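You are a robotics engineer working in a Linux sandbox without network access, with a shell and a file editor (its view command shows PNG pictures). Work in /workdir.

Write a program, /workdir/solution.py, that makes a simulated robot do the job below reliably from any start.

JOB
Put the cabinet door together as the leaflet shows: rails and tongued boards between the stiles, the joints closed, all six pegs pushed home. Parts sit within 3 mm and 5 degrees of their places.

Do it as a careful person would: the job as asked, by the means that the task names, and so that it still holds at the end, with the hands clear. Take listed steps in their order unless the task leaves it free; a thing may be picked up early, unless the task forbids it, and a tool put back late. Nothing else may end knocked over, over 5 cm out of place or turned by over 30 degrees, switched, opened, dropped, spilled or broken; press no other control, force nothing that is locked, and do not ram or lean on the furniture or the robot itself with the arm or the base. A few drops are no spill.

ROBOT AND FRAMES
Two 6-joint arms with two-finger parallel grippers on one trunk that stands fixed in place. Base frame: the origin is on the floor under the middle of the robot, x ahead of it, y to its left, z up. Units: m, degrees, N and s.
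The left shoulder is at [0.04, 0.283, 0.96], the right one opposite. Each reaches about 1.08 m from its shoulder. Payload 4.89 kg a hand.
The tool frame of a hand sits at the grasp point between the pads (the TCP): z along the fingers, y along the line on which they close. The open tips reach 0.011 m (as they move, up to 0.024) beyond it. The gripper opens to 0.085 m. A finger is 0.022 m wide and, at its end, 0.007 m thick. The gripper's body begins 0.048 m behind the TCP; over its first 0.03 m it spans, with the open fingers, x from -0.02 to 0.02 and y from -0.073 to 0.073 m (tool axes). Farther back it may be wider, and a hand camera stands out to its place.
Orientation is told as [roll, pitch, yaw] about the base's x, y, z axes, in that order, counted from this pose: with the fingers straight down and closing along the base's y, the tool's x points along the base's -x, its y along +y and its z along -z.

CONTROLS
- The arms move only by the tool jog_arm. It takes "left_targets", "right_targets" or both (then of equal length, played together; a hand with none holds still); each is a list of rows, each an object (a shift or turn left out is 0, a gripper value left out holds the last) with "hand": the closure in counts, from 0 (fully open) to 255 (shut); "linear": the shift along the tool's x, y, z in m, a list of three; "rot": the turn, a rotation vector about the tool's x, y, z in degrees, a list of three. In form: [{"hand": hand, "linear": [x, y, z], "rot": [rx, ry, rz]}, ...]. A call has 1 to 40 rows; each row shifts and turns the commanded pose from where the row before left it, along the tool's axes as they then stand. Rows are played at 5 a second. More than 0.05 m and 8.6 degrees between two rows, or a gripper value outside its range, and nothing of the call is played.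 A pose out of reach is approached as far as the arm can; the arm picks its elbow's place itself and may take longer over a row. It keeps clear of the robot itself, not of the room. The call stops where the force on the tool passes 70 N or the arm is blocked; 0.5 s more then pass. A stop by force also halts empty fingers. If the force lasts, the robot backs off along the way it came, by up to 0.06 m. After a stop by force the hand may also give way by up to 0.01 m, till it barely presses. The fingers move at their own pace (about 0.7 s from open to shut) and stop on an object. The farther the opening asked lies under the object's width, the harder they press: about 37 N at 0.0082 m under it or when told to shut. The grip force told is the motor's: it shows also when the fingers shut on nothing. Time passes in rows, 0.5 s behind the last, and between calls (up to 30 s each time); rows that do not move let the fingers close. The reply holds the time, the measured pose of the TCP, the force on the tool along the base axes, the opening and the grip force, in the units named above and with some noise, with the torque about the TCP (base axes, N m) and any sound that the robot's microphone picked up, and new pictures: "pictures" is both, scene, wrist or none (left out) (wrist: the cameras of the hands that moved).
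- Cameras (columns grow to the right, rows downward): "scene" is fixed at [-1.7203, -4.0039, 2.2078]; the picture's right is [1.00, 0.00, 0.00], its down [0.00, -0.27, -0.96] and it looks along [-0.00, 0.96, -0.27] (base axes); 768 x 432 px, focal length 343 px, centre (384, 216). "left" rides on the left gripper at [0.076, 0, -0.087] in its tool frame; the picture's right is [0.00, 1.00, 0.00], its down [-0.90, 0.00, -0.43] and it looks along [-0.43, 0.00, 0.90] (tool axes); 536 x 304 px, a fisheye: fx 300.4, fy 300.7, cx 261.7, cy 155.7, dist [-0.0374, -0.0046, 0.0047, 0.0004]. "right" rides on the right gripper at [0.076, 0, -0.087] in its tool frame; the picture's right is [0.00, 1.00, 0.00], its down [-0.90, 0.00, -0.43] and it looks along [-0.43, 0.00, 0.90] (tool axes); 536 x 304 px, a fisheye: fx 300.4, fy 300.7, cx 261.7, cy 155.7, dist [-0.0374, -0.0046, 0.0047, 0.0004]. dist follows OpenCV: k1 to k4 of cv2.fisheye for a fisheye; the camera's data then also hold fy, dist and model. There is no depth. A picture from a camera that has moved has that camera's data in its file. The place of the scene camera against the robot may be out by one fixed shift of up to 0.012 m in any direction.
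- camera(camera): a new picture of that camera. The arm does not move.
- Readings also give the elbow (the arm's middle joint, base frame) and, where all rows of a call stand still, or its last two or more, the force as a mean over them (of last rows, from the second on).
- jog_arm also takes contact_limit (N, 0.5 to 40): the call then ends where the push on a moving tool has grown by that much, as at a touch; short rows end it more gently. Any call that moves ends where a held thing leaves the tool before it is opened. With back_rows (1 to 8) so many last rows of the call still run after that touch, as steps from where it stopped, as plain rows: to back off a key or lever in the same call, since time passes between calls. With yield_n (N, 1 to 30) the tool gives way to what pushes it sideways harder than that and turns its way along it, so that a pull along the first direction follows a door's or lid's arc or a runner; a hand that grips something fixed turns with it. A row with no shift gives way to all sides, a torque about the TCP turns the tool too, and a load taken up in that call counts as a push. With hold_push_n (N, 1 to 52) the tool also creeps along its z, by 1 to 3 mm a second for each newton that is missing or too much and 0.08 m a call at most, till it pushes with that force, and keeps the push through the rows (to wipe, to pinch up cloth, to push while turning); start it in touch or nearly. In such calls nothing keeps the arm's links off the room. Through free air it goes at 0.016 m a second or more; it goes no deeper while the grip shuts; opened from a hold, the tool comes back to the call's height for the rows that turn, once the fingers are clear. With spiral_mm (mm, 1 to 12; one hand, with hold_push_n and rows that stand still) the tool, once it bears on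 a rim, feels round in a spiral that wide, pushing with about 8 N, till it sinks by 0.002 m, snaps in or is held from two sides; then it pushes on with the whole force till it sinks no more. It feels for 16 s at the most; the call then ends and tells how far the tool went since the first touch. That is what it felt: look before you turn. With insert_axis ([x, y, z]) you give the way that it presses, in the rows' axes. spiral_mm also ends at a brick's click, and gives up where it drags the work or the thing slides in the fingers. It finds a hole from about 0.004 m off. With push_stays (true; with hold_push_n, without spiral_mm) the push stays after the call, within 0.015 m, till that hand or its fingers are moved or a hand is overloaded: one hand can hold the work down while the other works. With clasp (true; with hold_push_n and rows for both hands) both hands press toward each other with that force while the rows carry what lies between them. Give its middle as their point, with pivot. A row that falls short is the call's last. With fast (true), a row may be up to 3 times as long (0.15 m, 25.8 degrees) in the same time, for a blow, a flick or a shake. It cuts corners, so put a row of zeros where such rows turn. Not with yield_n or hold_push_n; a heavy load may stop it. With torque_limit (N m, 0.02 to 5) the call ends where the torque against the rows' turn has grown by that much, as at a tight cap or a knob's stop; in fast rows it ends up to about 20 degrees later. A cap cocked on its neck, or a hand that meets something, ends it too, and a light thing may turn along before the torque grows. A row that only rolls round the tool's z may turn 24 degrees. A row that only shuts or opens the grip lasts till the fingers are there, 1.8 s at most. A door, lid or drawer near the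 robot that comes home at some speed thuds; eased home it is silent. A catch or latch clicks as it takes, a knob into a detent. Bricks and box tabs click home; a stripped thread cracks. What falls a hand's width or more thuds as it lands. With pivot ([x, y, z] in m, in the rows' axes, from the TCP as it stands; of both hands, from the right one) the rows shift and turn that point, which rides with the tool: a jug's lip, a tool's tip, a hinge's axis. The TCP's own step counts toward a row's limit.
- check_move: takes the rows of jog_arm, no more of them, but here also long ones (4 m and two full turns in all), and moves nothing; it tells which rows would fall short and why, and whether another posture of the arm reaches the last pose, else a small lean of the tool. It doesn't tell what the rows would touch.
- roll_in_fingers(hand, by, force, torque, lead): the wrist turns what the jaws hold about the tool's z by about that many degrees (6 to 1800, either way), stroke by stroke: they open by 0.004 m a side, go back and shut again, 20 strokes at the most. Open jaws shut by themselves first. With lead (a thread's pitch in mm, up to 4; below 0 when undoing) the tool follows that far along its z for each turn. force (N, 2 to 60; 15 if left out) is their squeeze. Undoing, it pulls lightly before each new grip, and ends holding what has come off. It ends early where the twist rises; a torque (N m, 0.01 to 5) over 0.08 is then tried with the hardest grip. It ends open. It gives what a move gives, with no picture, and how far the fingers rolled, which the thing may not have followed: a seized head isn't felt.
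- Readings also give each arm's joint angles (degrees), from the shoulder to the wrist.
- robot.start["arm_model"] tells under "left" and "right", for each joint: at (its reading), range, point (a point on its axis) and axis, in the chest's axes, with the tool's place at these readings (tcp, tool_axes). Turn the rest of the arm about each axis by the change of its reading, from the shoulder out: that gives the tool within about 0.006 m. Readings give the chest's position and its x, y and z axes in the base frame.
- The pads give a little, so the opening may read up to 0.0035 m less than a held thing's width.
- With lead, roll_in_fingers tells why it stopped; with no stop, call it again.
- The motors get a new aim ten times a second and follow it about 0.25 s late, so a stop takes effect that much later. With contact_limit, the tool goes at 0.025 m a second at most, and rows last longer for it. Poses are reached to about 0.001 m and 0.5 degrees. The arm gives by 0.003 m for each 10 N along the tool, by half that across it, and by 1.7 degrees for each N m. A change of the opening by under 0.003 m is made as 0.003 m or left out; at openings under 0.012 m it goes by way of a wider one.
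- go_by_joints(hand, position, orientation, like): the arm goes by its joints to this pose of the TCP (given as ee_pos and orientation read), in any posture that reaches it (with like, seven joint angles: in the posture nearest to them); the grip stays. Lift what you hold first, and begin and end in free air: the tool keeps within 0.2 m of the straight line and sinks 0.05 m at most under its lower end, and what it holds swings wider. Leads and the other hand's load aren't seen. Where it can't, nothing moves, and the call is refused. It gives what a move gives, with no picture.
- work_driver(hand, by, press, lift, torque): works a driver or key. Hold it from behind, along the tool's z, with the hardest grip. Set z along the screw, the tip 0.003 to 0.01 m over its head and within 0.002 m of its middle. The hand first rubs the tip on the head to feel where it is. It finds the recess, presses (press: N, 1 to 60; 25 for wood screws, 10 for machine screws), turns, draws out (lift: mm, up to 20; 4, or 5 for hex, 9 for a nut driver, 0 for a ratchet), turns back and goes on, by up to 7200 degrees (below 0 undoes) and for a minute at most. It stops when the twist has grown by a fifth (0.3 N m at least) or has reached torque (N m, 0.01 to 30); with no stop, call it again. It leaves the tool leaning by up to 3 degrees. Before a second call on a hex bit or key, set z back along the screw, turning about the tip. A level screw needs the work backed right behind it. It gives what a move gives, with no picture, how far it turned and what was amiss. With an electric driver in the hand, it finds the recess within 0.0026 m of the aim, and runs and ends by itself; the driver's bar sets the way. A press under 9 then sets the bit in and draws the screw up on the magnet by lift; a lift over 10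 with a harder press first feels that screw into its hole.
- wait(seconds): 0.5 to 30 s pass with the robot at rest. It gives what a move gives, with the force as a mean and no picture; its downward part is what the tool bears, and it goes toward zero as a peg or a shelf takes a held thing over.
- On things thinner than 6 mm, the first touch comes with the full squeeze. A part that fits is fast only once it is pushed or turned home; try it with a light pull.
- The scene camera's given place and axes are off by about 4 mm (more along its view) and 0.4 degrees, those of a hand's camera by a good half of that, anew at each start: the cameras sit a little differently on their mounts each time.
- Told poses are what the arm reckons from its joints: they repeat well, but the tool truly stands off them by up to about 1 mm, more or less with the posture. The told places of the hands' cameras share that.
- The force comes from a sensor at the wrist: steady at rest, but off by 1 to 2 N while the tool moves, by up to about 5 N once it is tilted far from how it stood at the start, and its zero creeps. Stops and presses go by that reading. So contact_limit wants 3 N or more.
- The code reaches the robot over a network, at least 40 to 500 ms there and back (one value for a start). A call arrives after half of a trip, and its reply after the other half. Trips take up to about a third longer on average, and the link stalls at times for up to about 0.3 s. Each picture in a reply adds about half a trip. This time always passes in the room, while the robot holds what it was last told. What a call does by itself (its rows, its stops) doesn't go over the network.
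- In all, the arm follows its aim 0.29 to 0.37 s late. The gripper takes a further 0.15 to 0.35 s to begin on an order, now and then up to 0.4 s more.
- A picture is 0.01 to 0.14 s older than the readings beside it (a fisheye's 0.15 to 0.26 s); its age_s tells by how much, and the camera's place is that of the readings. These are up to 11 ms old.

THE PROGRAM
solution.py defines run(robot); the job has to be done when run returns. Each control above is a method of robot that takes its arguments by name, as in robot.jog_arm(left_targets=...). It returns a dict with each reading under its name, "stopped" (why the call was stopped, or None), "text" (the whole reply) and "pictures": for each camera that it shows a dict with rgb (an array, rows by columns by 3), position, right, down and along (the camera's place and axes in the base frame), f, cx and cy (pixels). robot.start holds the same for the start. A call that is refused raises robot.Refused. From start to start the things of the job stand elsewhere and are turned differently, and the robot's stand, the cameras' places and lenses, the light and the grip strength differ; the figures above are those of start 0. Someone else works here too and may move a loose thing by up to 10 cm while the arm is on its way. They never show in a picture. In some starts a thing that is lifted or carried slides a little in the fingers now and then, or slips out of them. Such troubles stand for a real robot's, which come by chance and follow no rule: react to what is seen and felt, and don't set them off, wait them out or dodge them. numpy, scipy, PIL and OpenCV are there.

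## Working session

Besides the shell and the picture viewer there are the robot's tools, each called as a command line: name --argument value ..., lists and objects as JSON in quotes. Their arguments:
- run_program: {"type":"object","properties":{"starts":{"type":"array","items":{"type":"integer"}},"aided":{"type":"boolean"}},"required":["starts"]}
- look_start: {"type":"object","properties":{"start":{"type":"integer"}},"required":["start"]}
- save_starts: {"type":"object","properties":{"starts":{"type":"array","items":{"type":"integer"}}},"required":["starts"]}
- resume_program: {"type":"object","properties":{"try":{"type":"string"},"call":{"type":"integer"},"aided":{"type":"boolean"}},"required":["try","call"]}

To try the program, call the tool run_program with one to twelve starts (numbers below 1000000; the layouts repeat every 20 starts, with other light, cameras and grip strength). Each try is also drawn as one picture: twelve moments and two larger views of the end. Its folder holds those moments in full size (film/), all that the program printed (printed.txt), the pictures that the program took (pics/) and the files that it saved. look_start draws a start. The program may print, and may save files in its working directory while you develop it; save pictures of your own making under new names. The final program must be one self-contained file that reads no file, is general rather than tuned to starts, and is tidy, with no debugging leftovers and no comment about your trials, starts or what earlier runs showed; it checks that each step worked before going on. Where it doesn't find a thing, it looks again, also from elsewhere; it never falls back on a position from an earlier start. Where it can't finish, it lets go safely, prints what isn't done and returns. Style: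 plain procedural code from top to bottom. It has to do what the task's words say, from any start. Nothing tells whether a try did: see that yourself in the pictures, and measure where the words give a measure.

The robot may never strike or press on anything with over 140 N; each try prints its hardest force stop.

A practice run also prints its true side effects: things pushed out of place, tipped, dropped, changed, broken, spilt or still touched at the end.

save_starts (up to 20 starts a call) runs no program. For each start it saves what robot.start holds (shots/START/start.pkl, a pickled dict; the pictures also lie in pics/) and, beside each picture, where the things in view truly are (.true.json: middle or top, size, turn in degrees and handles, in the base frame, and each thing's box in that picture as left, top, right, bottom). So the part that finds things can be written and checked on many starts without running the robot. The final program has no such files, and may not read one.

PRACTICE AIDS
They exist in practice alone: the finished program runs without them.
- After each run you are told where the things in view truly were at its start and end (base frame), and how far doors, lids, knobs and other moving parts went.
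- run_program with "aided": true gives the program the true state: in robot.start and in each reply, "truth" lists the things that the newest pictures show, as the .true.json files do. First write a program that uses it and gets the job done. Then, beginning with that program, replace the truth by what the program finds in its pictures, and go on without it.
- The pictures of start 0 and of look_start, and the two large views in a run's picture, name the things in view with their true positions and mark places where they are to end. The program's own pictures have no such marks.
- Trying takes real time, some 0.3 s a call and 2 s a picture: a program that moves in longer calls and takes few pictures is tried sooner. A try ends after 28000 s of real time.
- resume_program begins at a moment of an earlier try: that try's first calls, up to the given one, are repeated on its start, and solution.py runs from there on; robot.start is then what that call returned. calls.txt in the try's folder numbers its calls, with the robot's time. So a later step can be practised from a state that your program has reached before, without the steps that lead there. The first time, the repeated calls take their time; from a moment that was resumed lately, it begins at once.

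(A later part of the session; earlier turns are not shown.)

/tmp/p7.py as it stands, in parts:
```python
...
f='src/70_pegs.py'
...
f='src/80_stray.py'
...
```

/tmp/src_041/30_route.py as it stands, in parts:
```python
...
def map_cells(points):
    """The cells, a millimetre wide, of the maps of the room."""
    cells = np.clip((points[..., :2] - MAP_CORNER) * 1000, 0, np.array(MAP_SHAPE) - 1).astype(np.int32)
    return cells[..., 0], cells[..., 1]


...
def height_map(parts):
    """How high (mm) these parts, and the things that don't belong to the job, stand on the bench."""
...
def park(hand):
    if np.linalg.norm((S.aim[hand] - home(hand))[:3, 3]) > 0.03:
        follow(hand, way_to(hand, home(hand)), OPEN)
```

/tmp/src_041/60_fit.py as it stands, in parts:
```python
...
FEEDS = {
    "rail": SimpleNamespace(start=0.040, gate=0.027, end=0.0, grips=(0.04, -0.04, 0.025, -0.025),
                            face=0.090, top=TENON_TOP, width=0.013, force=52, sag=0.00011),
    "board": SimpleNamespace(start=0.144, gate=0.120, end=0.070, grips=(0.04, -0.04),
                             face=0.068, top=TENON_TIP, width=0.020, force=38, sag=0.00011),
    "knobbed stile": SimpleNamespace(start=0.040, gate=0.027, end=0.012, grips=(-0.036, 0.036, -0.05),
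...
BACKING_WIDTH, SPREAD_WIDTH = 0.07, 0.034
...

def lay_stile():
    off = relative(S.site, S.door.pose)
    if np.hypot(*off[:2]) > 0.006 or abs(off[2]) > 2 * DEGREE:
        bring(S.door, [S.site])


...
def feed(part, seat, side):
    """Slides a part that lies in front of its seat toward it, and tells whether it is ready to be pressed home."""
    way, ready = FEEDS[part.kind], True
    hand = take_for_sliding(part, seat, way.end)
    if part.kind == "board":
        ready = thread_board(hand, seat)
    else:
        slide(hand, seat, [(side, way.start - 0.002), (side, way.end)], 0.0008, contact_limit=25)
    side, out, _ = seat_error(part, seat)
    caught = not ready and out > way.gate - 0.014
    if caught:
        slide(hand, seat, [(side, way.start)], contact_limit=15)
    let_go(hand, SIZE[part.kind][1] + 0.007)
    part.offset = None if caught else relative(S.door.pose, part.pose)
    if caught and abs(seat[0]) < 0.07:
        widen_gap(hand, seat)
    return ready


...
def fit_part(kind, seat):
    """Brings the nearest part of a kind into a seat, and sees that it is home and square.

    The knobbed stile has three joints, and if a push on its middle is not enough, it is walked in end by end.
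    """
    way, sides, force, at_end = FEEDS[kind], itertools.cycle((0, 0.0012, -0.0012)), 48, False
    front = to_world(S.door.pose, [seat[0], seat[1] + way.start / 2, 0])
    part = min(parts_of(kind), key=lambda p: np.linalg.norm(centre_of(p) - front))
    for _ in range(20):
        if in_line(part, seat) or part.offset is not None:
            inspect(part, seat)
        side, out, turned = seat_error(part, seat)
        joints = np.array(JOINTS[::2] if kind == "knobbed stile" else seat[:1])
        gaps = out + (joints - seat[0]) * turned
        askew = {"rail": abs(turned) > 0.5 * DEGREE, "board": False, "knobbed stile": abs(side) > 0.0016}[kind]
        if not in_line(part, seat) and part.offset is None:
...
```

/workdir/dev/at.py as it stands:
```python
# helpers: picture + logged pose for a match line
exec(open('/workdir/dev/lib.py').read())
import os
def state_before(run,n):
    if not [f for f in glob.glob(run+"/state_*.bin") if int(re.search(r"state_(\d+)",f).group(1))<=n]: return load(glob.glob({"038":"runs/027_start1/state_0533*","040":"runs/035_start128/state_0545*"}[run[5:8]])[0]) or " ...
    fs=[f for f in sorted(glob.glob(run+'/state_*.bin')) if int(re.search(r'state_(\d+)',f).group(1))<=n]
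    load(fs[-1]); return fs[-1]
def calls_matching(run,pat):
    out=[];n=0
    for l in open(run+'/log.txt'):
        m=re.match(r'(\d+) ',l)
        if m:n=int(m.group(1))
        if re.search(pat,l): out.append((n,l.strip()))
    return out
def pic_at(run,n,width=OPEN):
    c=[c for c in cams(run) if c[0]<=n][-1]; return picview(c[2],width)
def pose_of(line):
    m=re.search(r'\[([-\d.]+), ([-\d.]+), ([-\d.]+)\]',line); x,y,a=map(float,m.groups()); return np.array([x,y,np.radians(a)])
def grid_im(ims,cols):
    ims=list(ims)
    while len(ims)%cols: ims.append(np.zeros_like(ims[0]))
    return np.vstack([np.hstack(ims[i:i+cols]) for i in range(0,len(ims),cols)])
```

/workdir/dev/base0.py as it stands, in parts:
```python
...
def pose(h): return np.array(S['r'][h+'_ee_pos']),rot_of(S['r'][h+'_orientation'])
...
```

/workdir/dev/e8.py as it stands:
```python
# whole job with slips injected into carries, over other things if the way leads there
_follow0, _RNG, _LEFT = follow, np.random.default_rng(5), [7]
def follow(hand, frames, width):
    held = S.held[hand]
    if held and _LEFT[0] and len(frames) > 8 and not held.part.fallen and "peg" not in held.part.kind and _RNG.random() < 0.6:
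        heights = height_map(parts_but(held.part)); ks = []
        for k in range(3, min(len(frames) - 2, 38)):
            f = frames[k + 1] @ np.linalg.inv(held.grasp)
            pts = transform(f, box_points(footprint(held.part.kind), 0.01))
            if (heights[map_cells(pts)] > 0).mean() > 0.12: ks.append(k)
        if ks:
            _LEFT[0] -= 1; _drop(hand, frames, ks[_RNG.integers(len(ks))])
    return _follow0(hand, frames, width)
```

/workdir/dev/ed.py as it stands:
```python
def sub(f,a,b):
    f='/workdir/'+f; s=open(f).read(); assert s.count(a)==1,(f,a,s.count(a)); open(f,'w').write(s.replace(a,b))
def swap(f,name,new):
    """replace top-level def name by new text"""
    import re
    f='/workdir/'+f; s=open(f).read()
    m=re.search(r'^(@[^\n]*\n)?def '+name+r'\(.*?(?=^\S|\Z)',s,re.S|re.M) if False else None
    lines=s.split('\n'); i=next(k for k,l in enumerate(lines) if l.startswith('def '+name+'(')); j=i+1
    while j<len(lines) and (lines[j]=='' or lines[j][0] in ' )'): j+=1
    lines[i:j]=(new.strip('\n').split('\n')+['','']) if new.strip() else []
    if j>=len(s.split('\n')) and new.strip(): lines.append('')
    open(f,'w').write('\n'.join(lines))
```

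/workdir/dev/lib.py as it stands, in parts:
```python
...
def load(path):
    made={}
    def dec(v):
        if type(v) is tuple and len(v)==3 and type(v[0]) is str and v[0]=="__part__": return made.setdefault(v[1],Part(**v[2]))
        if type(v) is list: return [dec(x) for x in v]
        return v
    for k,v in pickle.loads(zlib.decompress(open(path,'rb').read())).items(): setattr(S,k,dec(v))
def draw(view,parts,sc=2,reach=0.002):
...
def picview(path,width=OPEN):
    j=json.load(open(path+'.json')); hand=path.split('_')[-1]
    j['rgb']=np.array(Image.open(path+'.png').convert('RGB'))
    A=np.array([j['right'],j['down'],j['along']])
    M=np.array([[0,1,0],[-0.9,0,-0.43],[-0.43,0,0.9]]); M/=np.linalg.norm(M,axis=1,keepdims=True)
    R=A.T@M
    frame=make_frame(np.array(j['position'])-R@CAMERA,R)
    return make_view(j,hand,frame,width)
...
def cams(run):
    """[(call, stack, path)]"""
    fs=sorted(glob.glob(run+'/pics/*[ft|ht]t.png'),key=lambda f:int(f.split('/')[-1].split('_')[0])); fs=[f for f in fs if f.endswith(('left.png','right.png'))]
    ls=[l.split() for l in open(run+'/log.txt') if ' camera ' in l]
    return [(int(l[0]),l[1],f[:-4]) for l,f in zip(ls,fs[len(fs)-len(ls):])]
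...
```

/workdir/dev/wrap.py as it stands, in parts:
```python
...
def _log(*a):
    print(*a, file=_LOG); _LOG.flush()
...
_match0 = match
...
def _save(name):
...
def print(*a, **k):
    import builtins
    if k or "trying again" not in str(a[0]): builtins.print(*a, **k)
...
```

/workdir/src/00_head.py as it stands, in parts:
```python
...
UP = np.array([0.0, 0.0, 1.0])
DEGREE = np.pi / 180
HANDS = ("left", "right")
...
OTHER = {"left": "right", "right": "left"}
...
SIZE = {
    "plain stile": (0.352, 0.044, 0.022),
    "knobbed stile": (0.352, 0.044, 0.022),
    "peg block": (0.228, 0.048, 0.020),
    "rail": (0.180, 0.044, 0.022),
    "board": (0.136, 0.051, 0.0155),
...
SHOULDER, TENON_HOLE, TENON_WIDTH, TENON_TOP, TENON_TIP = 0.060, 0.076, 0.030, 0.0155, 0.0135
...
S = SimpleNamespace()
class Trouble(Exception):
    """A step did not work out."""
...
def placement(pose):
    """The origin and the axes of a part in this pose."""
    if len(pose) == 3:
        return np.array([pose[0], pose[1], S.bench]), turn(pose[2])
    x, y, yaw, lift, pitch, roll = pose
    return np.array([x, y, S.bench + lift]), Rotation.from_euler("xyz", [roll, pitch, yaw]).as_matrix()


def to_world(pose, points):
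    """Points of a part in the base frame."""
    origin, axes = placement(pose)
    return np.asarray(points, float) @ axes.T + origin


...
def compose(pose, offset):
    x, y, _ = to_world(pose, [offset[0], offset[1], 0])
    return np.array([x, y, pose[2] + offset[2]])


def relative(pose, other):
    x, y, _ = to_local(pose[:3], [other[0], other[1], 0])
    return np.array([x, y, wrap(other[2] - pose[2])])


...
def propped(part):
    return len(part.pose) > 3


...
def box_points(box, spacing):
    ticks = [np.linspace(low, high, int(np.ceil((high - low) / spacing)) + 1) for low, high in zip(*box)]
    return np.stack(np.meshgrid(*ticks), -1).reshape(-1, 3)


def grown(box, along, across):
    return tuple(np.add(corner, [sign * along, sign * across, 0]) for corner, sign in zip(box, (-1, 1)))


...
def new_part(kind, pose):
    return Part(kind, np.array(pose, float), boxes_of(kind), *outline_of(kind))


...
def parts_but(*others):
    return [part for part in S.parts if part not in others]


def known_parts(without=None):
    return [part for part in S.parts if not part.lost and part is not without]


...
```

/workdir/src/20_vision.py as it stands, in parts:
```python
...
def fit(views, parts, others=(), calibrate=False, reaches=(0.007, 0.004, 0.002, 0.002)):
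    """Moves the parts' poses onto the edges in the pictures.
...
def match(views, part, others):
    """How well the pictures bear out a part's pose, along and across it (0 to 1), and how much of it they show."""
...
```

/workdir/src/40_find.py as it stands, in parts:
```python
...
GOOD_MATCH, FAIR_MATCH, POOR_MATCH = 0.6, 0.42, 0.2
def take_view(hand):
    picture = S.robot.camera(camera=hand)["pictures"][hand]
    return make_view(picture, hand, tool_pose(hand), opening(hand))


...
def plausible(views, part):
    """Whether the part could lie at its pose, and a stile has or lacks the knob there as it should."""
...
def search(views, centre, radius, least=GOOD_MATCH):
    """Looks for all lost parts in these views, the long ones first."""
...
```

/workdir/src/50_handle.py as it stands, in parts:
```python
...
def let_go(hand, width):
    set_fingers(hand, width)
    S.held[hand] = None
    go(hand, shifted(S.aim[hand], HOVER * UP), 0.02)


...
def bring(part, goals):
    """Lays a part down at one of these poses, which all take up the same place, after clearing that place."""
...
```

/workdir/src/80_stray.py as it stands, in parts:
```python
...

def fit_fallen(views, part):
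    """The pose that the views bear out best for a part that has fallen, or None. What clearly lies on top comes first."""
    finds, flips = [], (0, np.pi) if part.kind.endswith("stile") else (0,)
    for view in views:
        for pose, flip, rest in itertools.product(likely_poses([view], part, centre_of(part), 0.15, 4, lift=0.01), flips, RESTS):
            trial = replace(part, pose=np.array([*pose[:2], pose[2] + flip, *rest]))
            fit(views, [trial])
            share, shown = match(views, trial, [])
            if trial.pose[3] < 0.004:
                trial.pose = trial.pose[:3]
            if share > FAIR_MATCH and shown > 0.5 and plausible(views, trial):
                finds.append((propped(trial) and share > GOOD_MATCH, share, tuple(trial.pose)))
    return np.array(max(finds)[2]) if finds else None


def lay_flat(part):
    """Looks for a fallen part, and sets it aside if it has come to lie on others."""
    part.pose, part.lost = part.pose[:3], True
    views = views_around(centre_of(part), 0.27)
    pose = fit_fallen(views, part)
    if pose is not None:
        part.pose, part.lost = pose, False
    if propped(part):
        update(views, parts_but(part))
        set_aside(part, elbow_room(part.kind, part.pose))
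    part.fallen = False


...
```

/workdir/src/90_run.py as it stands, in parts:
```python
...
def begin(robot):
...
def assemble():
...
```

```bash
cd /workdir && python3 - <<'E'
exec(open('dev/ed.py').read())
sub('src/80_stray.py','''def fit_fallen(views, part):
    """The pose that the views bear out best for a part that has fallen, or None. What clearly lies on top comes first."""
    finds, flips = [], (0, np.pi) if part.kind.endswith("stile") else (0,)
''','''def borne(part, heights):
    """Whether a propped part touches something under it, without sinking into it."""
    underside = [box_points(grown((low, (*high[:2], 0)), -0.003, -0.003), 0.003) + rise * UP
                 for (low, high), rise in zip(part.boxes, (0, SIZE["rail"][2] - TENON_TOP))]
    points = to_world(part.pose, np.concatenate(underside))
    under = heights[map_cells(points)] / 1000
    return abs(np.min(points[:, 2] - S.bench - under, where=under > 0, initial=1)) < 0.006


def fit_fallen(views, part):
    """The pose that the views bear out best for a part that has fallen, or None. What clearly lies on top comes first."""
    finds, heights, flips = [], height_map(parts_but(part)), (0, np.pi) if part.kind.endswith("stile") else (0,)
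''')
sub('src/80_stray.py','''            if share > FAIR_MATCH and shown > 0.5 and plausible(views, trial):
''','''            if share > FAIR_MATCH and shown > 0.5 and plausible(views, trial) and (not propped(trial) or borne(trial, heights)):
''')
E
cat > /tmp/ev.py <<'E'
exec(open('/workdir/dev/at.py').read())
from multiprocessing import Pool
import ast
def one(f):
    run=os.path.dirname(f); n,i=map(int,re.search(r'state_(\d+)_fallen_(\d+)',f).groups())
    load(f); part=S.parts[i]; part.pose=part.pose[:3]
    vs=[picview(c[2]) for c in [c for c in cams(run) if c[0]<=n and 'views_around' in c[1]][-3:] if c[0]>n-9]
    o=fit_fallen(vs,part)
    line=[l for k,l in calls_matching(run,'PROP') if k==n][0]
    tr=ast.literal_eval(re.search(r'(\[\(.*\)\]|\[\]) cpu',line).group(1))
    s=f"{run[5:]} {n} {part.kind[:7]} "
    if o is None: return s+"NONE "+line[5:150]
    c=to_world(o,[0,0,0.009 if part.kind=='board' else 0.024 if 'knob' in part.kind else 0.011])
    tilt=np.degrees(np.arccos(placement(o)[1][2,2]))
    sh=match(vs,replace(part,pose=o),[])[0]
    if not tr: return s+f"no truth {c} {sh:.2f}"
    t=min(tr,key=lambda t:np.linalg.norm(c-t[0])); e=(c-t[0])*1000
    bad=np.abs(e).max()>3.5 or abs(tilt-t[2])>4
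    return (s+f"err {e.round(0)} tilt {tilt:.0f}/{t[2]} share {sh:.2f} {'P' if len(o)>3 else 'F'}") if bad or sh<0.7 else None
fs=sorted(glob.glob('/workdir/runs/04[2-9]_*/state_*_fallen_*.bin'))
fs=[f[9:] for f in fs if not ('043_start117' in f and int(re.search(r'state_(\d+)',f).group(1))>230)]
with Pool(8) as p: out=p.map(one,fs)
print(len(fs)); [print(o) for o in out if o]
E
cd /workdir && nproc && OMP_NUM_THREADS=1 OPENBLAS_NUM_THREADS=1 python3 /tmp/ev.py
```

```text
2
87
042_start103 70 board err [ 1.  1. -0.] tilt 3/2 share 0.45 P
042_start117 152 board err [-1. -1.  0.] tilt 0/0 share 0.69 P
042_start128 80 board err [-1.  1. -0.] tilt 1/0 share 0.67 P
043_start103 109 board no truth [ 0.8129 -0.6459  0.7481] 0.60
043_start103 169 board no truth [ 0.8436 -0.4781  0.7695] 0.60
043_start103 198 plain s no truth [ 0.9227 -0.346   0.7695] 0.83
043_start103 227 knobbed no truth [ 0.8565 -0.1565  0.786 ] 0.90
043_start103 256 plain s no truth [ 0.7516 -0.3724  0.7701] 0.90
043_start117 81 knobbed err [ 1.  1. -5.] tilt 3/3 share 0.49 P
043_start117 144 board NONE board [ 0.748  0.397 88.909 13.674 12.935 -1.309] 0.91 [([0.747, 0.4, 0.763], -1.0, 14)] cpu 3
043_start128 200 board err [ 0.  1. -0.] tilt 0/0 share 0.59 P
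044_start100 268 rail NONE rail [  0.72    0.079 178.085  11.012   1.835   2.827] 0.48 [([0.733, -0.059, 0.751], -90.0, 0), ([0.734, 0.089, 0.751], -90.0, 0)] cpu 4
044_start102 139 rail err [ 1. -1. -2.] tilt 16/16 share 0.65 P
044_start102 157 rail NONE rail [  0.979   0.306 149.55    7.456  -8.538  -0.255] 0.69 [([0.98, 0.306, 0.76], -120.0, 9), ([0.944, 0.201, 0.751], -91.0, 0), ([0.838, 0.318,
044_start102 176 rail NONE rail [ 0.845  0.13  -0.178  7.987 -8.792  0.317] 0.78 [([0.842, 0.131, 0.76], 90.0, 9), ([0.944, 0.201, 0.751], -91.0, 0)] cpu 4
044_start102 194 rail err [ 2. -2. -7.] tilt 0/5 share 0.49 F
044_start104 152 rail NONE rail None 0.00 [([0.734, 0.11, 0.751], 92.0, 1)] cpu 4
044_start104 193 rail NONE rail None 0.00 [([0.736, 0.111, 0.751], 91.0, 0)] cpu 4
044_start104 381 board err [ 0. -0.  1.] tilt 0/0 share 0.65 F
044_start109 161 rail err [136. 149.  -1.] tilt 0/0 share 0.86 F
044_start111 147 rail err [1. 1. 0.] tilt 0/0 share 0.69 F
044_start111 267 rail NONE rail None 0.00 [([0.766, 0.197, 0.788], -90.0, 17)] cpu 4
```

```bash
cd /workdir && python3 - <<'E'
exec(open('dev/ed.py').read())
sub('src/80_stray.py','''            if share > FAIR_MATCH and shown > 0.5 and plausible(views, trial) and (not propped(trial) or borne(trial, heights)):
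''','''            least = 0.8 if propped(trial) and not borne(trial, heights) else FAIR_MATCH
            if share > least and shown > 0.5 and plausible(views, trial):
''')
sub('src/60_fit.py','''def lay_stile():
    off = relative(S.site, S.door.pose)
    if np.hypot(*off[:2]) > 0.006 or abs(off[2]) > 2 * DEGREE:
''','''def lay_stile():
    """Brings the plain stile to its place, as long as nothing has entered it."""
    off, bare = relative(S.site, S.door.pose), len(S.door.boxes) == 1 and all(part.offset is None for part in S.parts)
    if bare and (np.hypot(*off[:2]) > 0.008 or abs(off[2]) > 2 * DEGREE):
''')
sub('src/60_fit.py','''    way, sides, force, at_end = FEEDS[kind], itertools.cycle((0, 0.0012, -0.0012)), 48, False
''','''    way, sides, force, at_end = FEEDS[kind], itertools.cycle((0, 0.0012, -0.0012)), 48, False
    lay_stile()
''')
E
cat > dev/e9.py <<'E'
_tfs0 = take_for_sliding
def take_for_sliding(part, seat, out, on_top=False):
    hand = _tfs0(part, seat, out, on_top); v = [take_view(OTHER[hand])]; _save("back")
    t = replace(S.door); fit(v, [t], known_parts(S.door))
    _log("     PROP back", part.kind, seat[0], "%.2f %.2f" % _match0(v, t, known_parts(S.door)), (relative(S.door.pose, t.pose) * [1000, 1000, 57.3]).round(1))
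    return hand
def _main(robot):
    begin(robot); S.holes = []; assemble()
E
python3 dev/build.py dev dev/e9.py
```

```text
2175 lines
```

run_program --starts '[102,105,108,116]' --aided true

```text
start 102: the program ran to its end; ended at 194 s after 86 calls; force stops 0; side effects: cdoor rail1 is still touched; picture: runs/045_start102/film.png
truly, at the start (base frame, m): plain door stile middle [0.873, -0.094, 0.751], turned -108.0 degrees; knobbed door stile middle [0.704, -0.134, 0.764], turned -92.0 degrees; door rail middle [0.868, 0.127, 0.751], turned -91.0 degrees; door rail middle [0.944, 0.201, 0.751], turned -91.0 degrees; door rail middle [0.838, 0.318, 0.751], turned 55.0 degrees; tongued board middle [0.741, -0.358, 0.749], turned -91.0 degrees; tongued board middle [0.728, -0.44, 0.749], turned -101.0 degrees; tongued board middle [0.923, -0.324, 0.749], turned -93.0 degrees; tongued board middle [0.978, -0.467, 0.749], turned -126.0 degrees; door peg middle [0.691, 0.291, 0.768], turned -84.0 degrees; door peg middle [0.695, 0.254, 0.768], turned -84.0 degrees; door peg middle [0.699, 0.216, 0.768], turned -84.0 degrees; door peg middle [0.703, 0.178, 0.768], turned -84.0 degrees; door peg middle [0.707, 0.14, 0.768], turned -84.0 degrees; door peg middle [0.71, 0.102, 0.768], turned -84.0 degrees; peg block middle [0.701, 0.197, 0.75], turned -84.0 degrees
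truly, at the end (base frame, m): plain door stile middle [0.652, -0.12, 0.751], turned 90.0 degrees; knobbed door stile middle [0.798, -0.57, 0.764], turned 180.0 degrees; door rail middle [0.774, 0.028, 0.751], turned -90.0 degrees; door rail middle [0.944, 0.201, 0.751], turned -91.0 degrees; door rail middle [0.838, 0.318, 0.751], turned 55.0 degrees; tongued board middle [0.741, -0.358, 0.749], turned -91.0 degrees; tongued board middle [0.728, -0.44, 0.749], turned -101.0 degrees; tongued board middle [0.923, -0.324, 0.749], turned -93.0 degrees; tongued board middle [0.978, -0.467, 0.749], turned -126.0 degrees; door peg middle [0.691, 0.291, 0.768], turned -84.0 degrees; door peg middle [0.695, 0.254, 0.768], turned -84.0 degrees; door peg middle [0.699, 0.216, 0.768], turned -84.0 degrees; door peg middle [0.703, 0.178, 0.768], turned -84.0 degrees; door peg middle [0.707, 0.14, 0.768], turned -84.0 degrees; door peg middle [0.71, 0.102, 0.768], turned -84.0 degrees; peg block middle [0.701, 0.197, 0.75], turned -84.0 degrees
                                                       ~~~~~~~~~^^^^^^^^^^^^^^^^^^^^^^^^^^^^^^^^^^^
_pickle.PicklingError: Can't pickle <class '<run_path>.Part'>: import of module '<run_path>' failed

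calls 86 real 176

start 105: the program ran to its end; ended at 204 s after 86 calls; force stops 0; side effects: cdoor rail1 is still touched; picture: runs/045_start105/film.png
truly, at the start (base frame, m): plain door stile middle [0.919, -0.062, 0.751], turned -94.0 degrees; knobbed door stile middle [0.782, -0.102, 0.764], turned 99.0 degrees; door rail middle [0.848, 0.163, 0.751], turned -94.0 degrees; door rail middle [0.829, 0.243, 0.751], turned -93.0 degrees; door rail middle [0.975, 0.38, 0.751], turned -83.0 degrees; tongued board middle [0.724, -0.332, 0.749], turned -81.0 degrees; tongued board middle [0.735, -0.457, 0.749], turned -77.0 degrees; tongued board middle [1.018, -0.308, 0.749], turned -107.0 degrees; tongued board middle [0.971, -0.446, 0.749], turned -91.0 degrees; door peg middle [0.666, 0.364, 0.768], turned -85.0 degrees; door peg middle [0.669, 0.326, 0.768], turned -85.0 degrees; door peg middle [0.673, 0.288, 0.768], turned -85.0 degrees; door peg middle [0.676, 0.251, 0.768], turned -85.0 degrees; door peg middle [0.68, 0.213, 0.768], turned -85.0 degrees; door peg middle [0.683, 0.175, 0.768], turned -85.0 degrees; peg block middle [0.674, 0.27, 0.75], turned -85.0 degrees
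truly, at the end (base frame, m): plain door stile middle [0.647, -0.061, 0.751], turned 90.0 degrees; knobbed door stile middle [0.893, -0.532, 0.764], turned -180.0 degrees; door rail middle [0.769, 0.085, 0.751], turned -90.0 degrees; door rail middle [0.829, 0.243, 0.751], turned -93.0 degrees; door rail middle [0.975, 0.38, 0.751], turned -83.0 degrees; tongued board middle [0.724, -0.332, 0.749], turned -81.0 degrees; tongued board middle [0.735, -0.457, 0.749], turned -77.0 degrees; tongued board middle [1.018, -0.308, 0.749], turned -107.0 degrees; tongued board middle [0.971, -0.446, 0.749], turned -91.0 degrees; door peg middle [0.666, 0.364, 0.768], turned -85.0 degrees; door peg middle [0.669, 0.326, 0.768], turned -85.0 degrees; door peg middle [0.673, 0.288, 0.768], turned -85.0 degrees; door peg middle [0.676, 0.251, 0.768], turned -85.0 degrees; door peg middle [0.68, 0.213, 0.768], turned -85.0 degrees; door peg middle [0.683, 0.175, 0.768], turned -85.0 degrees; peg block middle [0.674, 0.27, 0.75], turned -85.0 degrees
                                                       ~~~~~~~~~^^^^^^^^^^^^^^^^^^^^^^^^^^^^^^^^^^^
_pickle.PicklingError: Can't pickle <class '<run_path>.Part'>: import of module '<run_path>' failed

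calls 86 real 174

start 108: the program ran to its end; ended at 219 s after 100 calls; force stops 0; side effects: cdoor rail1 is still touched; picture: runs/045_start108/film.png
truly, at the start (base frame, m): plain door stile middle [1.014, -0.024, 0.751], turned -78.0 degrees; knobbed door stile middle [0.811, -0.003, 0.764], turned -95.0 degrees; door rail middle [0.924, 0.215, 0.751], turned -91.0 degrees; door rail middle [0.916, 0.285, 0.751], turned -96.0 degrees; door rail middle [0.93, 0.391, 0.751], turned -72.0 degrees; tongued board middle [0.763, -0.246, 0.749], turned -92.0 degrees; tongued board middle [0.856, -0.441, 0.749], turned -96.0 degrees; tongued board middle [0.982, -0.273, 0.749], turned -80.0 degrees; tongued board middle [0.944, -0.356, 0.749], turned -87.0 degrees; door peg middle [0.73, 0.398, 0.768], turned -76.0 degrees; door peg middle [0.739, 0.361, 0.768], turned -76.0 degrees; door peg middle [0.748, 0.324, 0.768], turned -76.0 degrees; door peg middle [0.757, 0.287, 0.768], turned -76.0 degrees; door peg middle [0.767, 0.25, 0.768], turned -76.0 degrees; door peg middle [0.776, 0.213, 0.768], turned -76.0 degrees; peg block middle [0.753, 0.306, 0.75], turned -76.0 degrees
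truly, at the end (base frame, m): plain door stile middle [0.7, -0.009, 0.751], turned 90.0 degrees; knobbed door stile middle [0.852, -0.525, 0.764], turned -180.0 degrees; door rail middle [0.821, 0.139, 0.751], turned -90.0 degrees; door rail middle [0.916, 0.285, 0.751], turned -96.0 degrees; door rail middle [0.93, 0.391, 0.751], turned -72.0 degrees; tongued board middle [0.763, -0.246, 0.749], turned -92.0 degrees; tongued board middle [0.856, -0.441, 0.749], turned -96.0 degrees; tongued board middle [0.982, -0.273, 0.749], turned -80.0 degrees; tongued board middle [0.944, -0.356, 0.749], turned -87.0 degrees; door peg middle [0.73, 0.398, 0.768], turned -76.0 degrees; door peg middle [0.739, 0.361, 0.768], turned -76.0 degrees; door peg middle [0.748, 0.324, 0.768], turned -76.0 degrees; door peg middle [0.757, 0.287, 0.768], turned -76.0 degrees; door peg middle [0.767, 0.25, 0.768], turned -76.0 degrees; door peg middle [0.776, 0.213, 0.768], turned -76.0 degrees; peg block middle [0.753, 0.306, 0.75], turned -76.0 degrees
                                                       ~~~~~~~~~^^^^^^^^^^^^^^^^^^^^^^^^^^^^^^^^^^^
_pickle.PicklingError: Can't pickle <class '<run_path>.Part'>: import of module '<run_path>' failed

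calls 100 real 199

start 116: the program ran to its end; ended at 207 s after 87 calls; force stops 0; side effects: cdoor rail1 is still touched; picture: runs/045_start116/film.png
truly, at the start (base frame, m): plain door stile middle [0.895, -0.113, 0.751], turned 59.0 degrees; knobbed door stile middle [0.727, -0.073, 0.764], turned 88.0 degrees; door rail middle [0.917, 0.143, 0.751], turned -94.0 degrees; door rail middle [0.893, 0.232, 0.751], turned -78.0 degrees; door rail middle [0.897, 0.314, 0.751], turned -89.0 degrees; tongued board middle [0.763, -0.327, 0.749], turned -82.0 degrees; tongued board middle [0.732, -0.454, 0.749], turned -80.0 degrees; tongued board middle [0.985, -0.327, 0.749], turned -84.0 degrees; tongued board middle [0.957, -0.448, 0.749], turned -95.0 degrees; door peg middle [0.722, 0.332, 0.768], turned -103.0 degrees; door peg middle [0.713, 0.295, 0.768], turned -103.0 degrees; door peg middle [0.704, 0.258, 0.768], turned -103.0 degrees; door peg middle [0.696, 0.221, 0.768], turned -103.0 degrees; door peg middle [0.687, 0.184, 0.768], turned -103.0 degrees; door peg middle [0.678, 0.147, 0.768], turned -103.0 degrees; peg block middle [0.7, 0.24, 0.75], turned -103.0 degrees
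truly, at the end (base frame, m): plain door stile middle [0.651, -0.079, 0.751], turned 91.0 degrees; knobbed door stile middle [0.804, -0.544, 0.764], turned -180.0 degrees; door rail middle [0.771, 0.069, 0.751], turned -90.0 degrees; door rail middle [0.893, 0.232, 0.751], turned -78.0 degrees; door rail middle [0.897, 0.314, 0.751], turned -89.0 degrees; tongued board middle [0.763, -0.327, 0.749], turned -82.0 degrees; tongued board middle [0.732, -0.454, 0.749], turned -80.0 degrees; tongued board middle [0.985, -0.327, 0.749], turned -84.0 degrees; tongued board middle [0.957, -0.448, 0.749], turned -95.0 degrees; door peg middle [0.722, 0.332, 0.768], turned -103.0 degrees; door peg middle [0.713, 0.295, 0.768], turned -103.0 degrees; door peg middle [0.704, 0.258, 0.768], turned -103.0 degrees; door peg middle [0.696, 0.221, 0.768], turned -103.0 degrees; door peg middle [0.687, 0.184, 0.768], turned -103.0 degrees; door peg middle [0.678, 0.147, 0.768], turned -103.0 degrees; peg block middle [0.7, 0.24, 0.75], turned -103.0 degrees
                                                       ~~~~~~~~~^^^^^^^^^^^^^^^^^^^^^^^^^^^^^^^^^^^
_pickle.PicklingError: Can't pickle <class '<run_path>.Part'>: import of module '<run_path>' failed

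calls 87 real 179
```

```bash
cd /workdir && python3 - <<'E'
exec(open('dev/at.py').read())
ims=[]
for r in (102,105,108,116):
    run=f'runs/045_start{r}'
    for f in glob.glob(run+'/state_*back.bin'): os.remove(f)
    state_before(run,999)
    v=picview(cams(run)[-1][2],BACKING_WIDTH)
    t=replace(S.door); fit([v],[t],[]); print(match([v],t,[]),relative(S.door.pose,t.pose)*[1000,1000,57.3])
    for dx in (0.015,0.03,-0.05,0.08):
        u=replace(S.door,pose=compose(t.pose,(dx,0,0))); fit([v],[u],[]); print('   ',dx,np.round(match([v],u,[]),2),end='')
    print()
    ims.append(draw(v,[t],1))
cv2.imwrite('/tmp/a.png',grid_im(ims,2))
E
```

```text
(np.float64(0.9811320754716981), 0.22014925373134328) [-0.0896  0.7449 -0.0027]
    0.015 [0.15 0.25]    0.03 [0.12 0.25]    -0.05 [1. 0.]    0.08 [0. 0.]
(np.float64(1.0), 0.21641791044776118) [ 0.3506 -1.6075 -0.3058]
    0.015 [0.12 0.26]    0.03 [0.12 0.25]    -0.05 [1. 0.]    0.08 [0. 0.]
(np.float64(1.0), 0.23134328358208955) [-0.0649  0.3222 -0.1279]
    0.015 [0.15 0.26]    0.03 [0.09 0.26]    -0.05 [0.98 0.  ]    0.08 [0.   0.09]
(np.float64(0.9807692307692307), 0.21641791044776118) [-0.2469 -1.29   -0.1189]
    0.015 [0.17 0.26]    0.03 [0.16 0.25]    -0.05 [0.95 0.  ]    0.08 [0. 0.]
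```

View /tmp/a.png

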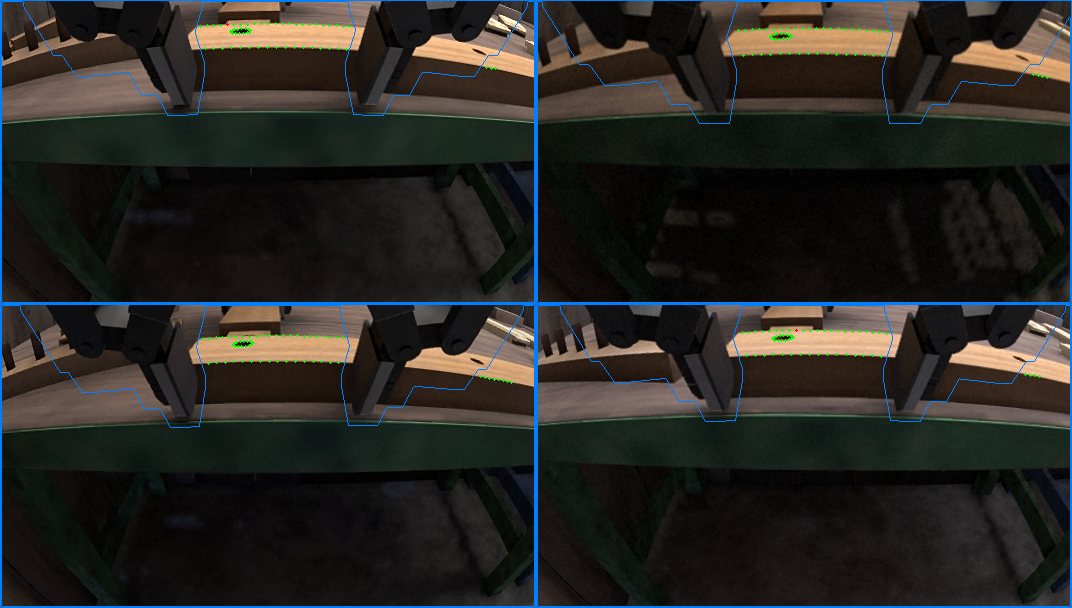

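```bash
cd /workdir && python3 - <<'E'
exec(open('dev/ed.py').read())
sub('src/60_fit.py','''def lay_stile():
    """Brings the plain stile to its place, as long as nothing has entered it."""
    off, bare = relative(S.site, S.door.pose), len(S.door.boxes) == 1 and all(part.offset is None for part in S.parts)
    if bare and (np.hypot(*off[:2]) > 0.008 or abs(off[2]) > 2 * DEGREE):
        bring(S.door, [S.site])
''','''def stile_is_bare():
    return len(S.door.boxes) == 1 and all(part.offset is None for part in S.parts)


def lay_stile():
    """Brings the plain stile to its place, as long as nothing has entered it."""
    off = relative(S.site, S.door.pose)
    if stile_is_bare() and (np.hypot(*off[:2]) > 0.008 or abs(off[2]) > 2 * DEGREE):
        bring(S.door, [S.site])


def stile_has_moved(hand):
    """Whether the camera of the hand that backs the plain stile shows it off its pose."""
    views, stile = [take_view(hand)], new_part("plain stile", S.door.pose)
    fit(views, [stile], known_parts(S.door))
    share, shown = match(views, stile, known_parts(S.door))
    return shown > 0 and (share < FAIR_MATCH or abs(relative(S.door.pose, stile.pose)[0]) > 0.003)
''')
sub('src/60_fit.py','''    hand = take_for_sliding(part, seat, way.end)
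''','''    hand = take_for_sliding(part, seat, way.end)
    if stile_is_bare() and stile_has_moved(OTHER[hand]):
        let_go(hand, SIZE[part.kind][1] + 0.007)
        S.door.lost = True
        raise Trouble("the plain stile has moved")
''')
sub('dev/e8.py','''        if ks:
            _LEFT''','''        if ks and held.part not in _DONE:
            _DONE.append(held.part); _LEFT''')
sub('dev/e8.py','_LEFT = follow, np.random.default_rng(5), [7]','_LEFT, _DONE = follow, np.random.default_rng(6), [7], []')
sub('dev/e8.py','''            if (heights[map_cells(pts)] > 0).mean() > 0.12: ks.append(k)''','''            if (heights[map_cells(pts)] > 0).mean() > 0.12 and pts[:, 2].min() > S.bench + 0.03 and np.linalg.norm((frames[k - 2] - frames[0])[:2, 3]) > 0.03: ks.append(k)''')
sub('dev/e8.py','_RNG.random() < 0.6','_RNG.random() < 0.9')
open('dev/e8.py','a').write('''def _main(robot):
    begin(robot); S.holes = S.holes[:1]; assemble(); print("done")
    for h in HANDS: park(h)
''')
E
python3 dev/build.py dev dev/e8.py
```

```text
2199 lines
```

run_program --starts '[102,111,105,116,119,110]' --aided true

```text
start 102: the program ran to its end; ended at 1373 s after 645 calls; force stops 0; side effects: none; picture: runs/046_start102/film.png
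truly, at the start (base frame, m): plain door stile middle [0.873, -0.094, 0.751], turned -108.0 degrees; knobbed door stile middle [0.704, -0.134, 0.764], turned -92.0 degrees; door rail middle [0.868, 0.127, 0.751], turned -91.0 degrees; door rail middle [0.944, 0.201, 0.751], turned -91.0 degrees; door rail middle [0.838, 0.318, 0.751], turned 55.0 degrees; tongued board middle [0.741, -0.358, 0.749], turned -91.0 degrees; tongued board middle [0.728, -0.44, 0.749], turned -101.0 degrees; tongued board middle [0.923, -0.324, 0.749], turned -93.0 degrees; tongued board middle [0.978, -0.467, 0.749], turned -126.0 degrees; door peg middle [0.691, 0.291, 0.768], turned -84.0 degrees; door peg middle [0.695, 0.254, 0.768], turned -84.0 degrees; door peg middle [0.699, 0.216, 0.768], turned -84.0 degrees; door peg middle [0.703, 0.178, 0.768], turned -84.0 degrees; door peg middle [0.707, 0.14, 0.768], turned -84.0 degrees; door peg middle [0.71, 0.102, 0.768], turned -84.0 degrees; peg block middle [0.701, 0.197, 0.75], turned -84.0 degrees
truly, at the end (base frame, m): plain door stile middle [0.653, -0.122, 0.751], turned 88.0 degrees; knobbed door stile middle [0.817, -0.128, 0.764], turned 88.0 degrees; door rail middle [0.74, 0.023, 0.751], turned -92.0 degrees; door rail middle [0.735, -0.125, 0.751], turned -92.0 degrees; door rail middle [0.73, -0.273, 0.751], turned 88.0 degrees; tongued board middle [0.731, -0.225, 0.749], turned -92.0 degrees; tongued board middle [0.738, -0.025, 0.749], turned -92.0 degrees; tongued board middle [0.733, -0.173, 0.749], turned 88.0 degrees; tongued board middle [0.736, -0.078, 0.749], turned -92.0 degrees; door peg middle [0.691, 0.291, 0.768], turned -84.0 degrees; door peg middle [0.695, 0.254, 0.768], turned -84.0 degrees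; door peg middle [0.699, 0.216, 0.768], turned -84.0 degrees; door peg middle [0.703, 0.178, 0.768], turned -84.0 degrees; door peg middle [0.707, 0.14, 0.768], turned -84.0 degrees; door peg middle [0.665, 0.026, 0.761], turned -87.0 degrees; peg block middle [0.701, 0.197, 0.75], turned -84.0 degrees
done
calls 645 real 1482

start 111: the program ran to its end; ended at 1195 s after 510 calls; force stops 0; side effects: none; picture: runs/046_start111/film.png
truly, at the start (base frame, m): plain door stile middle [0.89, -0.036, 0.751], turned -52.0 degrees; knobbed door stile middle [0.668, -0.093, 0.764], turned -93.0 degrees; door rail middle [0.877, 0.167, 0.751], turned -90.0 degrees; door rail middle [0.877, 0.236, 0.751], turned -93.0 degrees; door rail middle [0.927, 0.359, 0.751], turned -76.0 degrees; tongued board middle [0.728, -0.329, 0.749], turned -99.0 degrees; tongued board middle [0.757, -0.448, 0.749], turned -94.0 degrees; tongued board middle [0.902, -0.261, 0.749], turned -89.0 degrees; tongued board middle [0.981, -0.428, 0.749], turned -80.0 degrees; door peg middle [0.728, 0.41, 0.768], turned -92.0 degrees; door peg middle [0.727, 0.372, 0.768], turned -92.0 degrees; door peg middle [0.726, 0.334, 0.768], turned -92.0 degrees; door peg middle [0.725, 0.296, 0.768], turned -92.0 degrees; door peg middle [0.724, 0.258, 0.768], turned -92.0 degrees; door peg middle [0.723, 0.22, 0.768], turned -92.0 degrees; peg block middle [0.725, 0.315, 0.75], turned -92.0 degrees
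truly, at the end (base frame, m): plain door stile middle [0.664, -0.003, 0.751], turned 90.0 degrees; knobbed door stile middle [0.828, -0.003, 0.764], turned 90.0 degrees; door rail middle [0.746, 0.145, 0.751], turned -90.0 degrees; door rail middle [0.746, -0.003, 0.751], turned -90.0 degrees; door rail middle [0.746, -0.151, 0.751], turned -90.0 degrees; tongued board middle [0.746, -0.051, 0.749], turned -90.0 degrees; tongued board middle [0.745, 0.098, 0.749], turned -90.0 degrees; tongued board middle [0.746, -0.103, 0.749], turned -90.0 degrees; tongued board middle [0.745, 0.045, 0.749], turned -90.0 degrees; door peg middle [0.728, 0.41, 0.768], turned -92.0 degrees; door peg middle [0.727, 0.372, 0.768], turned -92.0 degrees; door peg middle [0.726, 0.334, 0.768], turned -92.0 degrees; door peg middle [0.725, 0.296, 0.768], turned -92.0 degrees; door peg middle [0.724, 0.258, 0.768], turned -92.0 degrees; door peg middle [0.67, 0.145, 0.761], turned -101.0 degrees; peg block middle [0.725, 0.315, 0.75], turned -92.0 degrees
done
calls 510 real 1295

start 105: the program ran to its end; ended at 964 s after 396 calls; force stops 0; side effects: none; picture: runs/046_start105/film.png
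truly, at the start (base frame, m): plain door stile middle [0.919, -0.062, 0.751], turned -94.0 degrees; knobbed door stile middle [0.782, -0.102, 0.764], turned 99.0 degrees; door rail middle [0.848, 0.163, 0.751], turned -94.0 degrees; door rail middle [0.829, 0.243, 0.751], turned -93.0 degrees; door rail middle [0.975, 0.38, 0.751], turned -83.0 degrees; tongued board middle [0.724, -0.332, 0.749], turned -81.0 degrees; tongued board middle [0.735, -0.457, 0.749], turned -77.0 degrees; tongued board middle [1.018, -0.308, 0.749], turned -107.0 degrees; tongued board middle [0.971, -0.446, 0.749], turned -91.0 degrees; door peg middle [0.666, 0.364, 0.768], turned -85.0 degrees; door peg middle [0.669, 0.326, 0.768], turned -85.0 degrees; door peg middle [0.673, 0.288, 0.768], turned -85.0 degrees; door peg middle [0.676, 0.251, 0.768], turned -85.0 degrees; door peg middle [0.68, 0.213, 0.768], turned -85.0 degrees; door peg middle [0.683, 0.175, 0.768], turned -85.0 degrees; peg block middle [0.674, 0.27, 0.75], turned -85.0 degrees
truly, at the end (base frame, m): plain door stile middle [0.804, -0.081, 0.784], turned -16.0 degrees; knobbed door stile middle [0.782, -0.102, 0.764], turned 99.0 degrees; door rail middle [0.848, 0.163, 0.751], turned -94.0 degrees; door rail middle [0.829, 0.243, 0.751], turned -93.0 degrees; door rail middle [0.975, 0.38, 0.751], turned -83.0 degrees; tongued board middle [0.724, -0.332, 0.749], turned -81.0 degrees; tongued board middle [0.735, -0.457, 0.749], turned -77.0 degrees; tongued board middle [1.018, -0.308, 0.749], turned -107.0 degrees; tongued board middle [0.971, -0.446, 0.749], turned -91.0 degrees; door peg middle [0.666, 0.364, 0.768], turned -85.0 degrees; door peg middle [0.669, 0.326, 0.768], turned -85.0 degrees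; door peg middle [0.673, 0.288, 0.768], turned -85.0 degrees; door peg middle [0.676, 0.251, 0.768], turned -85.0 degrees; door peg middle [0.68, 0.213, 0.768], turned -85.0 degrees; door peg middle [0.683, 0.175, 0.768], turned -85.0 degrees; peg block middle [0.674, 0.27, 0.75], turned -85.0 degrees
82, in attempt
    find_lost()
    ~~~~~~~~~^^
  File "solution.py", line 902, in find_lost
    raise Trouble(f"a {part.kind} is not to be found")
<run_path>.Trouble: a plain stile is not to be found

calls 396 real 993

start 116: the program ran to its end; ended at 1281 s after 562 calls; force stops 0; side effects: none; picture: runs/046_start116/film.png
truly, at the start (base frame, m): plain door stile middle [0.895, -0.113, 0.751], turned 59.0 degrees; knobbed door stile middle [0.727, -0.073, 0.764], turned 88.0 degrees; door rail middle [0.917, 0.143, 0.751], turned -94.0 degrees; door rail middle [0.893, 0.232, 0.751], turned -78.0 degrees; door rail middle [0.897, 0.314, 0.751], turned -89.0 degrees; tongued board middle [0.763, -0.327, 0.749], turned -82.0 degrees; tongued board middle [0.732, -0.454, 0.749], turned -80.0 degrees; tongued board middle [0.985, -0.327, 0.749], turned -84.0 degrees; tongued board middle [0.957, -0.448, 0.749], turned -95.0 degrees; door peg middle [0.722, 0.332, 0.768], turned -103.0 degrees; door peg middle [0.713, 0.295, 0.768], turned -103.0 degrees; door peg middle [0.704, 0.258, 0.768], turned -103.0 degrees; door peg middle [0.696, 0.221, 0.768], turned -103.0 degrees; door peg middle [0.687, 0.184, 0.768], turned -103.0 degrees; door peg middle [0.678, 0.147, 0.768], turned -103.0 degrees; peg block middle [0.7, 0.24, 0.75], turned -103.0 degrees
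truly, at the end (base frame, m): plain door stile middle [0.653, -0.075, 0.751], turned 89.0 degrees; knobbed door stile middle [0.817, -0.079, 0.764], turned 89.0 degrees; door rail middle [0.739, 0.071, 0.751], turned -91.0 degrees; door rail middle [0.735, -0.077, 0.751], turned -91.0 degrees; door rail middle [0.731, -0.225, 0.751], turned -91.0 degrees; tongued board middle [0.732, -0.176, 0.749], turned -91.0 degrees; tongued board middle [0.737, 0.023, 0.749], turned -92.0 degrees; tongued board middle [0.734, -0.125, 0.749], turned -91.0 degrees; tongued board middle [0.736, -0.029, 0.749], turned -91.0 degrees; door peg middle [0.722, 0.332, 0.768], turned -103.0 degrees; door peg middle [0.713, 0.295, 0.768], turned -103.0 degrees; door peg middle [0.704, 0.258, 0.768], turned -103.0 degrees; door peg middle [0.696, 0.221, 0.768], turned -103.0 degrees; door peg middle [0.687, 0.184, 0.768], turned -103.0 degrees; door peg middle [0.663, 0.073, 0.761], turned -105.0 degrees; peg block middle [0.7, 0.24, 0.75], turned -103.0 degrees
done
calls 562 real 1302

start 119: the program ran to its end; ended at 1198 s after 573 calls; force stops 0; side effects: none; picture: runs/046_start119/film.png
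truly, at the start (base frame, m): plain door stile middle [0.932, -0.054, 0.751], turned -80.0 degrees; knobbed door stile middle [0.749, -0.037, 0.764], turned -98.0 degrees; door rail middle [0.9, 0.211, 0.751], turned -102.0 degrees; door rail middle [0.859, 0.297, 0.751], turned -95.0 degrees; door rail middle [0.913, 0.411, 0.751], turned -62.0 degrees; tongued board middle [0.708, -0.283, 0.749], turned -89.0 degrees; tongued board middle [0.738, -0.377, 0.749], turned -99.0 degrees; tongued board middle [0.957, -0.281, 0.749], turned -85.0 degrees; tongued board middle [0.937, -0.365, 0.749], turned -94.0 degrees; door peg middle [0.726, 0.44, 0.768], turned -90.0 degrees; door peg middle [0.726, 0.402, 0.768], turned -90.0 degrees; door peg middle [0.726, 0.364, 0.768], turned -90.0 degrees; door peg middle [0.725, 0.326, 0.768], turned -90.0 degrees; door peg middle [0.725, 0.288, 0.768], turned -90.0 degrees; door peg middle [0.725, 0.25, 0.768], turned -90.0 degrees; peg block middle [0.725, 0.345, 0.75], turned -90.0 degrees
truly, at the end (base frame, m): plain door stile middle [0.66, -0.009, 0.751], turned 88.0 degrees; knobbed door stile middle [0.824, -0.014, 0.764], turned 88.0 degrees; door rail middle [0.746, 0.136, 0.751], turned -92.0 degrees; door rail middle [0.742, -0.012, 0.751], turned -92.0 degrees; door rail middle [0.738, -0.16, 0.751], turned -92.0 degrees; tongued board middle [0.739, -0.111, 0.749], turned -92.0 degrees; tongued board middle [0.743, 0.037, 0.749], turned -92.0 degrees; tongued board middle [0.74, -0.059, 0.749], turned -92.0 degrees; tongued board middle [0.745, 0.089, 0.749], turned -92.0 degrees; door peg middle [0.726, 0.44, 0.768], turned -90.0 degrees; door peg middle [0.726, 0.402, 0.768], turned -90.0 degrees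; door peg middle [0.726, 0.364, 0.768], turned -90.0 degrees; door peg middle [0.725, 0.326, 0.768], turned -90.0 degrees; door peg middle [0.725, 0.288, 0.768], turned -90.0 degrees; door peg middle [0.671, 0.138, 0.761], turned -102.0 degrees; peg block middle [0.725, 0.345, 0.75], turned -90.0 degrees
done
calls 573 real 1310

start 110: the program ran to its end; ended at 1437 s after 709 calls; force stops 0; side effects: none; picture: runs/046_start110/film.png
truly, at the start (base frame, m): plain door stile middle [0.873, -0.038, 0.751], turned -122.0 degrees; knobbed door stile middle [0.668, -0.081, 0.764], turned -88.0 degrees; door rail middle [0.874, 0.161, 0.751], turned -90.0 degrees; door rail middle [0.925, 0.241, 0.751], turned -89.0 degrees; door rail middle [0.905, 0.345, 0.751], turned -102.0 degrees; tongued board middle [0.752, -0.317, 0.749], turned -97.0 degrees; tongued board middle [0.756, -0.443, 0.749], turned -91.0 degrees; tongued board middle [0.977, -0.295, 0.749], turned -57.0 degrees; tongued board middle [0.921, -0.45, 0.749], turned -95.0 degrees; door peg middle [0.722, 0.369, 0.768], turned -97.0 degrees; door peg middle [0.717, 0.331, 0.768], turned -97.0 degrees; door peg middle [0.712, 0.293, 0.768], turned -97.0 degrees; door peg middle [0.708, 0.256, 0.768], turned -97.0 degrees; door peg middle [0.703, 0.218, 0.768], turned -97.0 degrees; door peg middle [0.698, 0.18, 0.768], turned -97.0 degrees; peg block middle [0.71, 0.275, 0.75], turned -97.0 degrees
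truly, at the end (base frame, m): plain door stile middle [0.652, -0.06, 0.751], turned 89.0 degrees; knobbed door stile middle [0.816, -0.062, 0.764], turned 89.0 degrees; door rail middle [0.736, 0.087, 0.751], turned -91.0 degrees; door rail middle [0.734, -0.061, 0.751], turned 89.0 degrees; door rail middle [0.733, -0.209, 0.751], turned -91.0 degrees; tongued board middle [0.733, -0.161, 0.749], turned -90.0 degrees; tongued board middle [0.735, 0.039, 0.749], turned -91.0 degrees; tongued board middle [0.734, -0.109, 0.749], turned -91.0 degrees; tongued board middle [0.735, -0.012, 0.749], turned -91.0 degrees; door peg middle [0.722, 0.369, 0.768], turned -97.0 degrees; door peg middle [0.717, 0.331, 0.768], turned -97.0 degrees; door peg middle [0.712, 0.293, 0.768], turned -97.0 degrees; door peg middle [0.708, 0.256, 0.768], turned -97.0 degrees; door peg middle [0.703, 0.218, 0.768], turned -97.0 degrees; door peg middle [0.66, 0.088, 0.761], turned -105.0 degrees; peg block middle [0.71, 0.275, 0.75], turned -97.0 degrees
done
calls 709 real 1484
```

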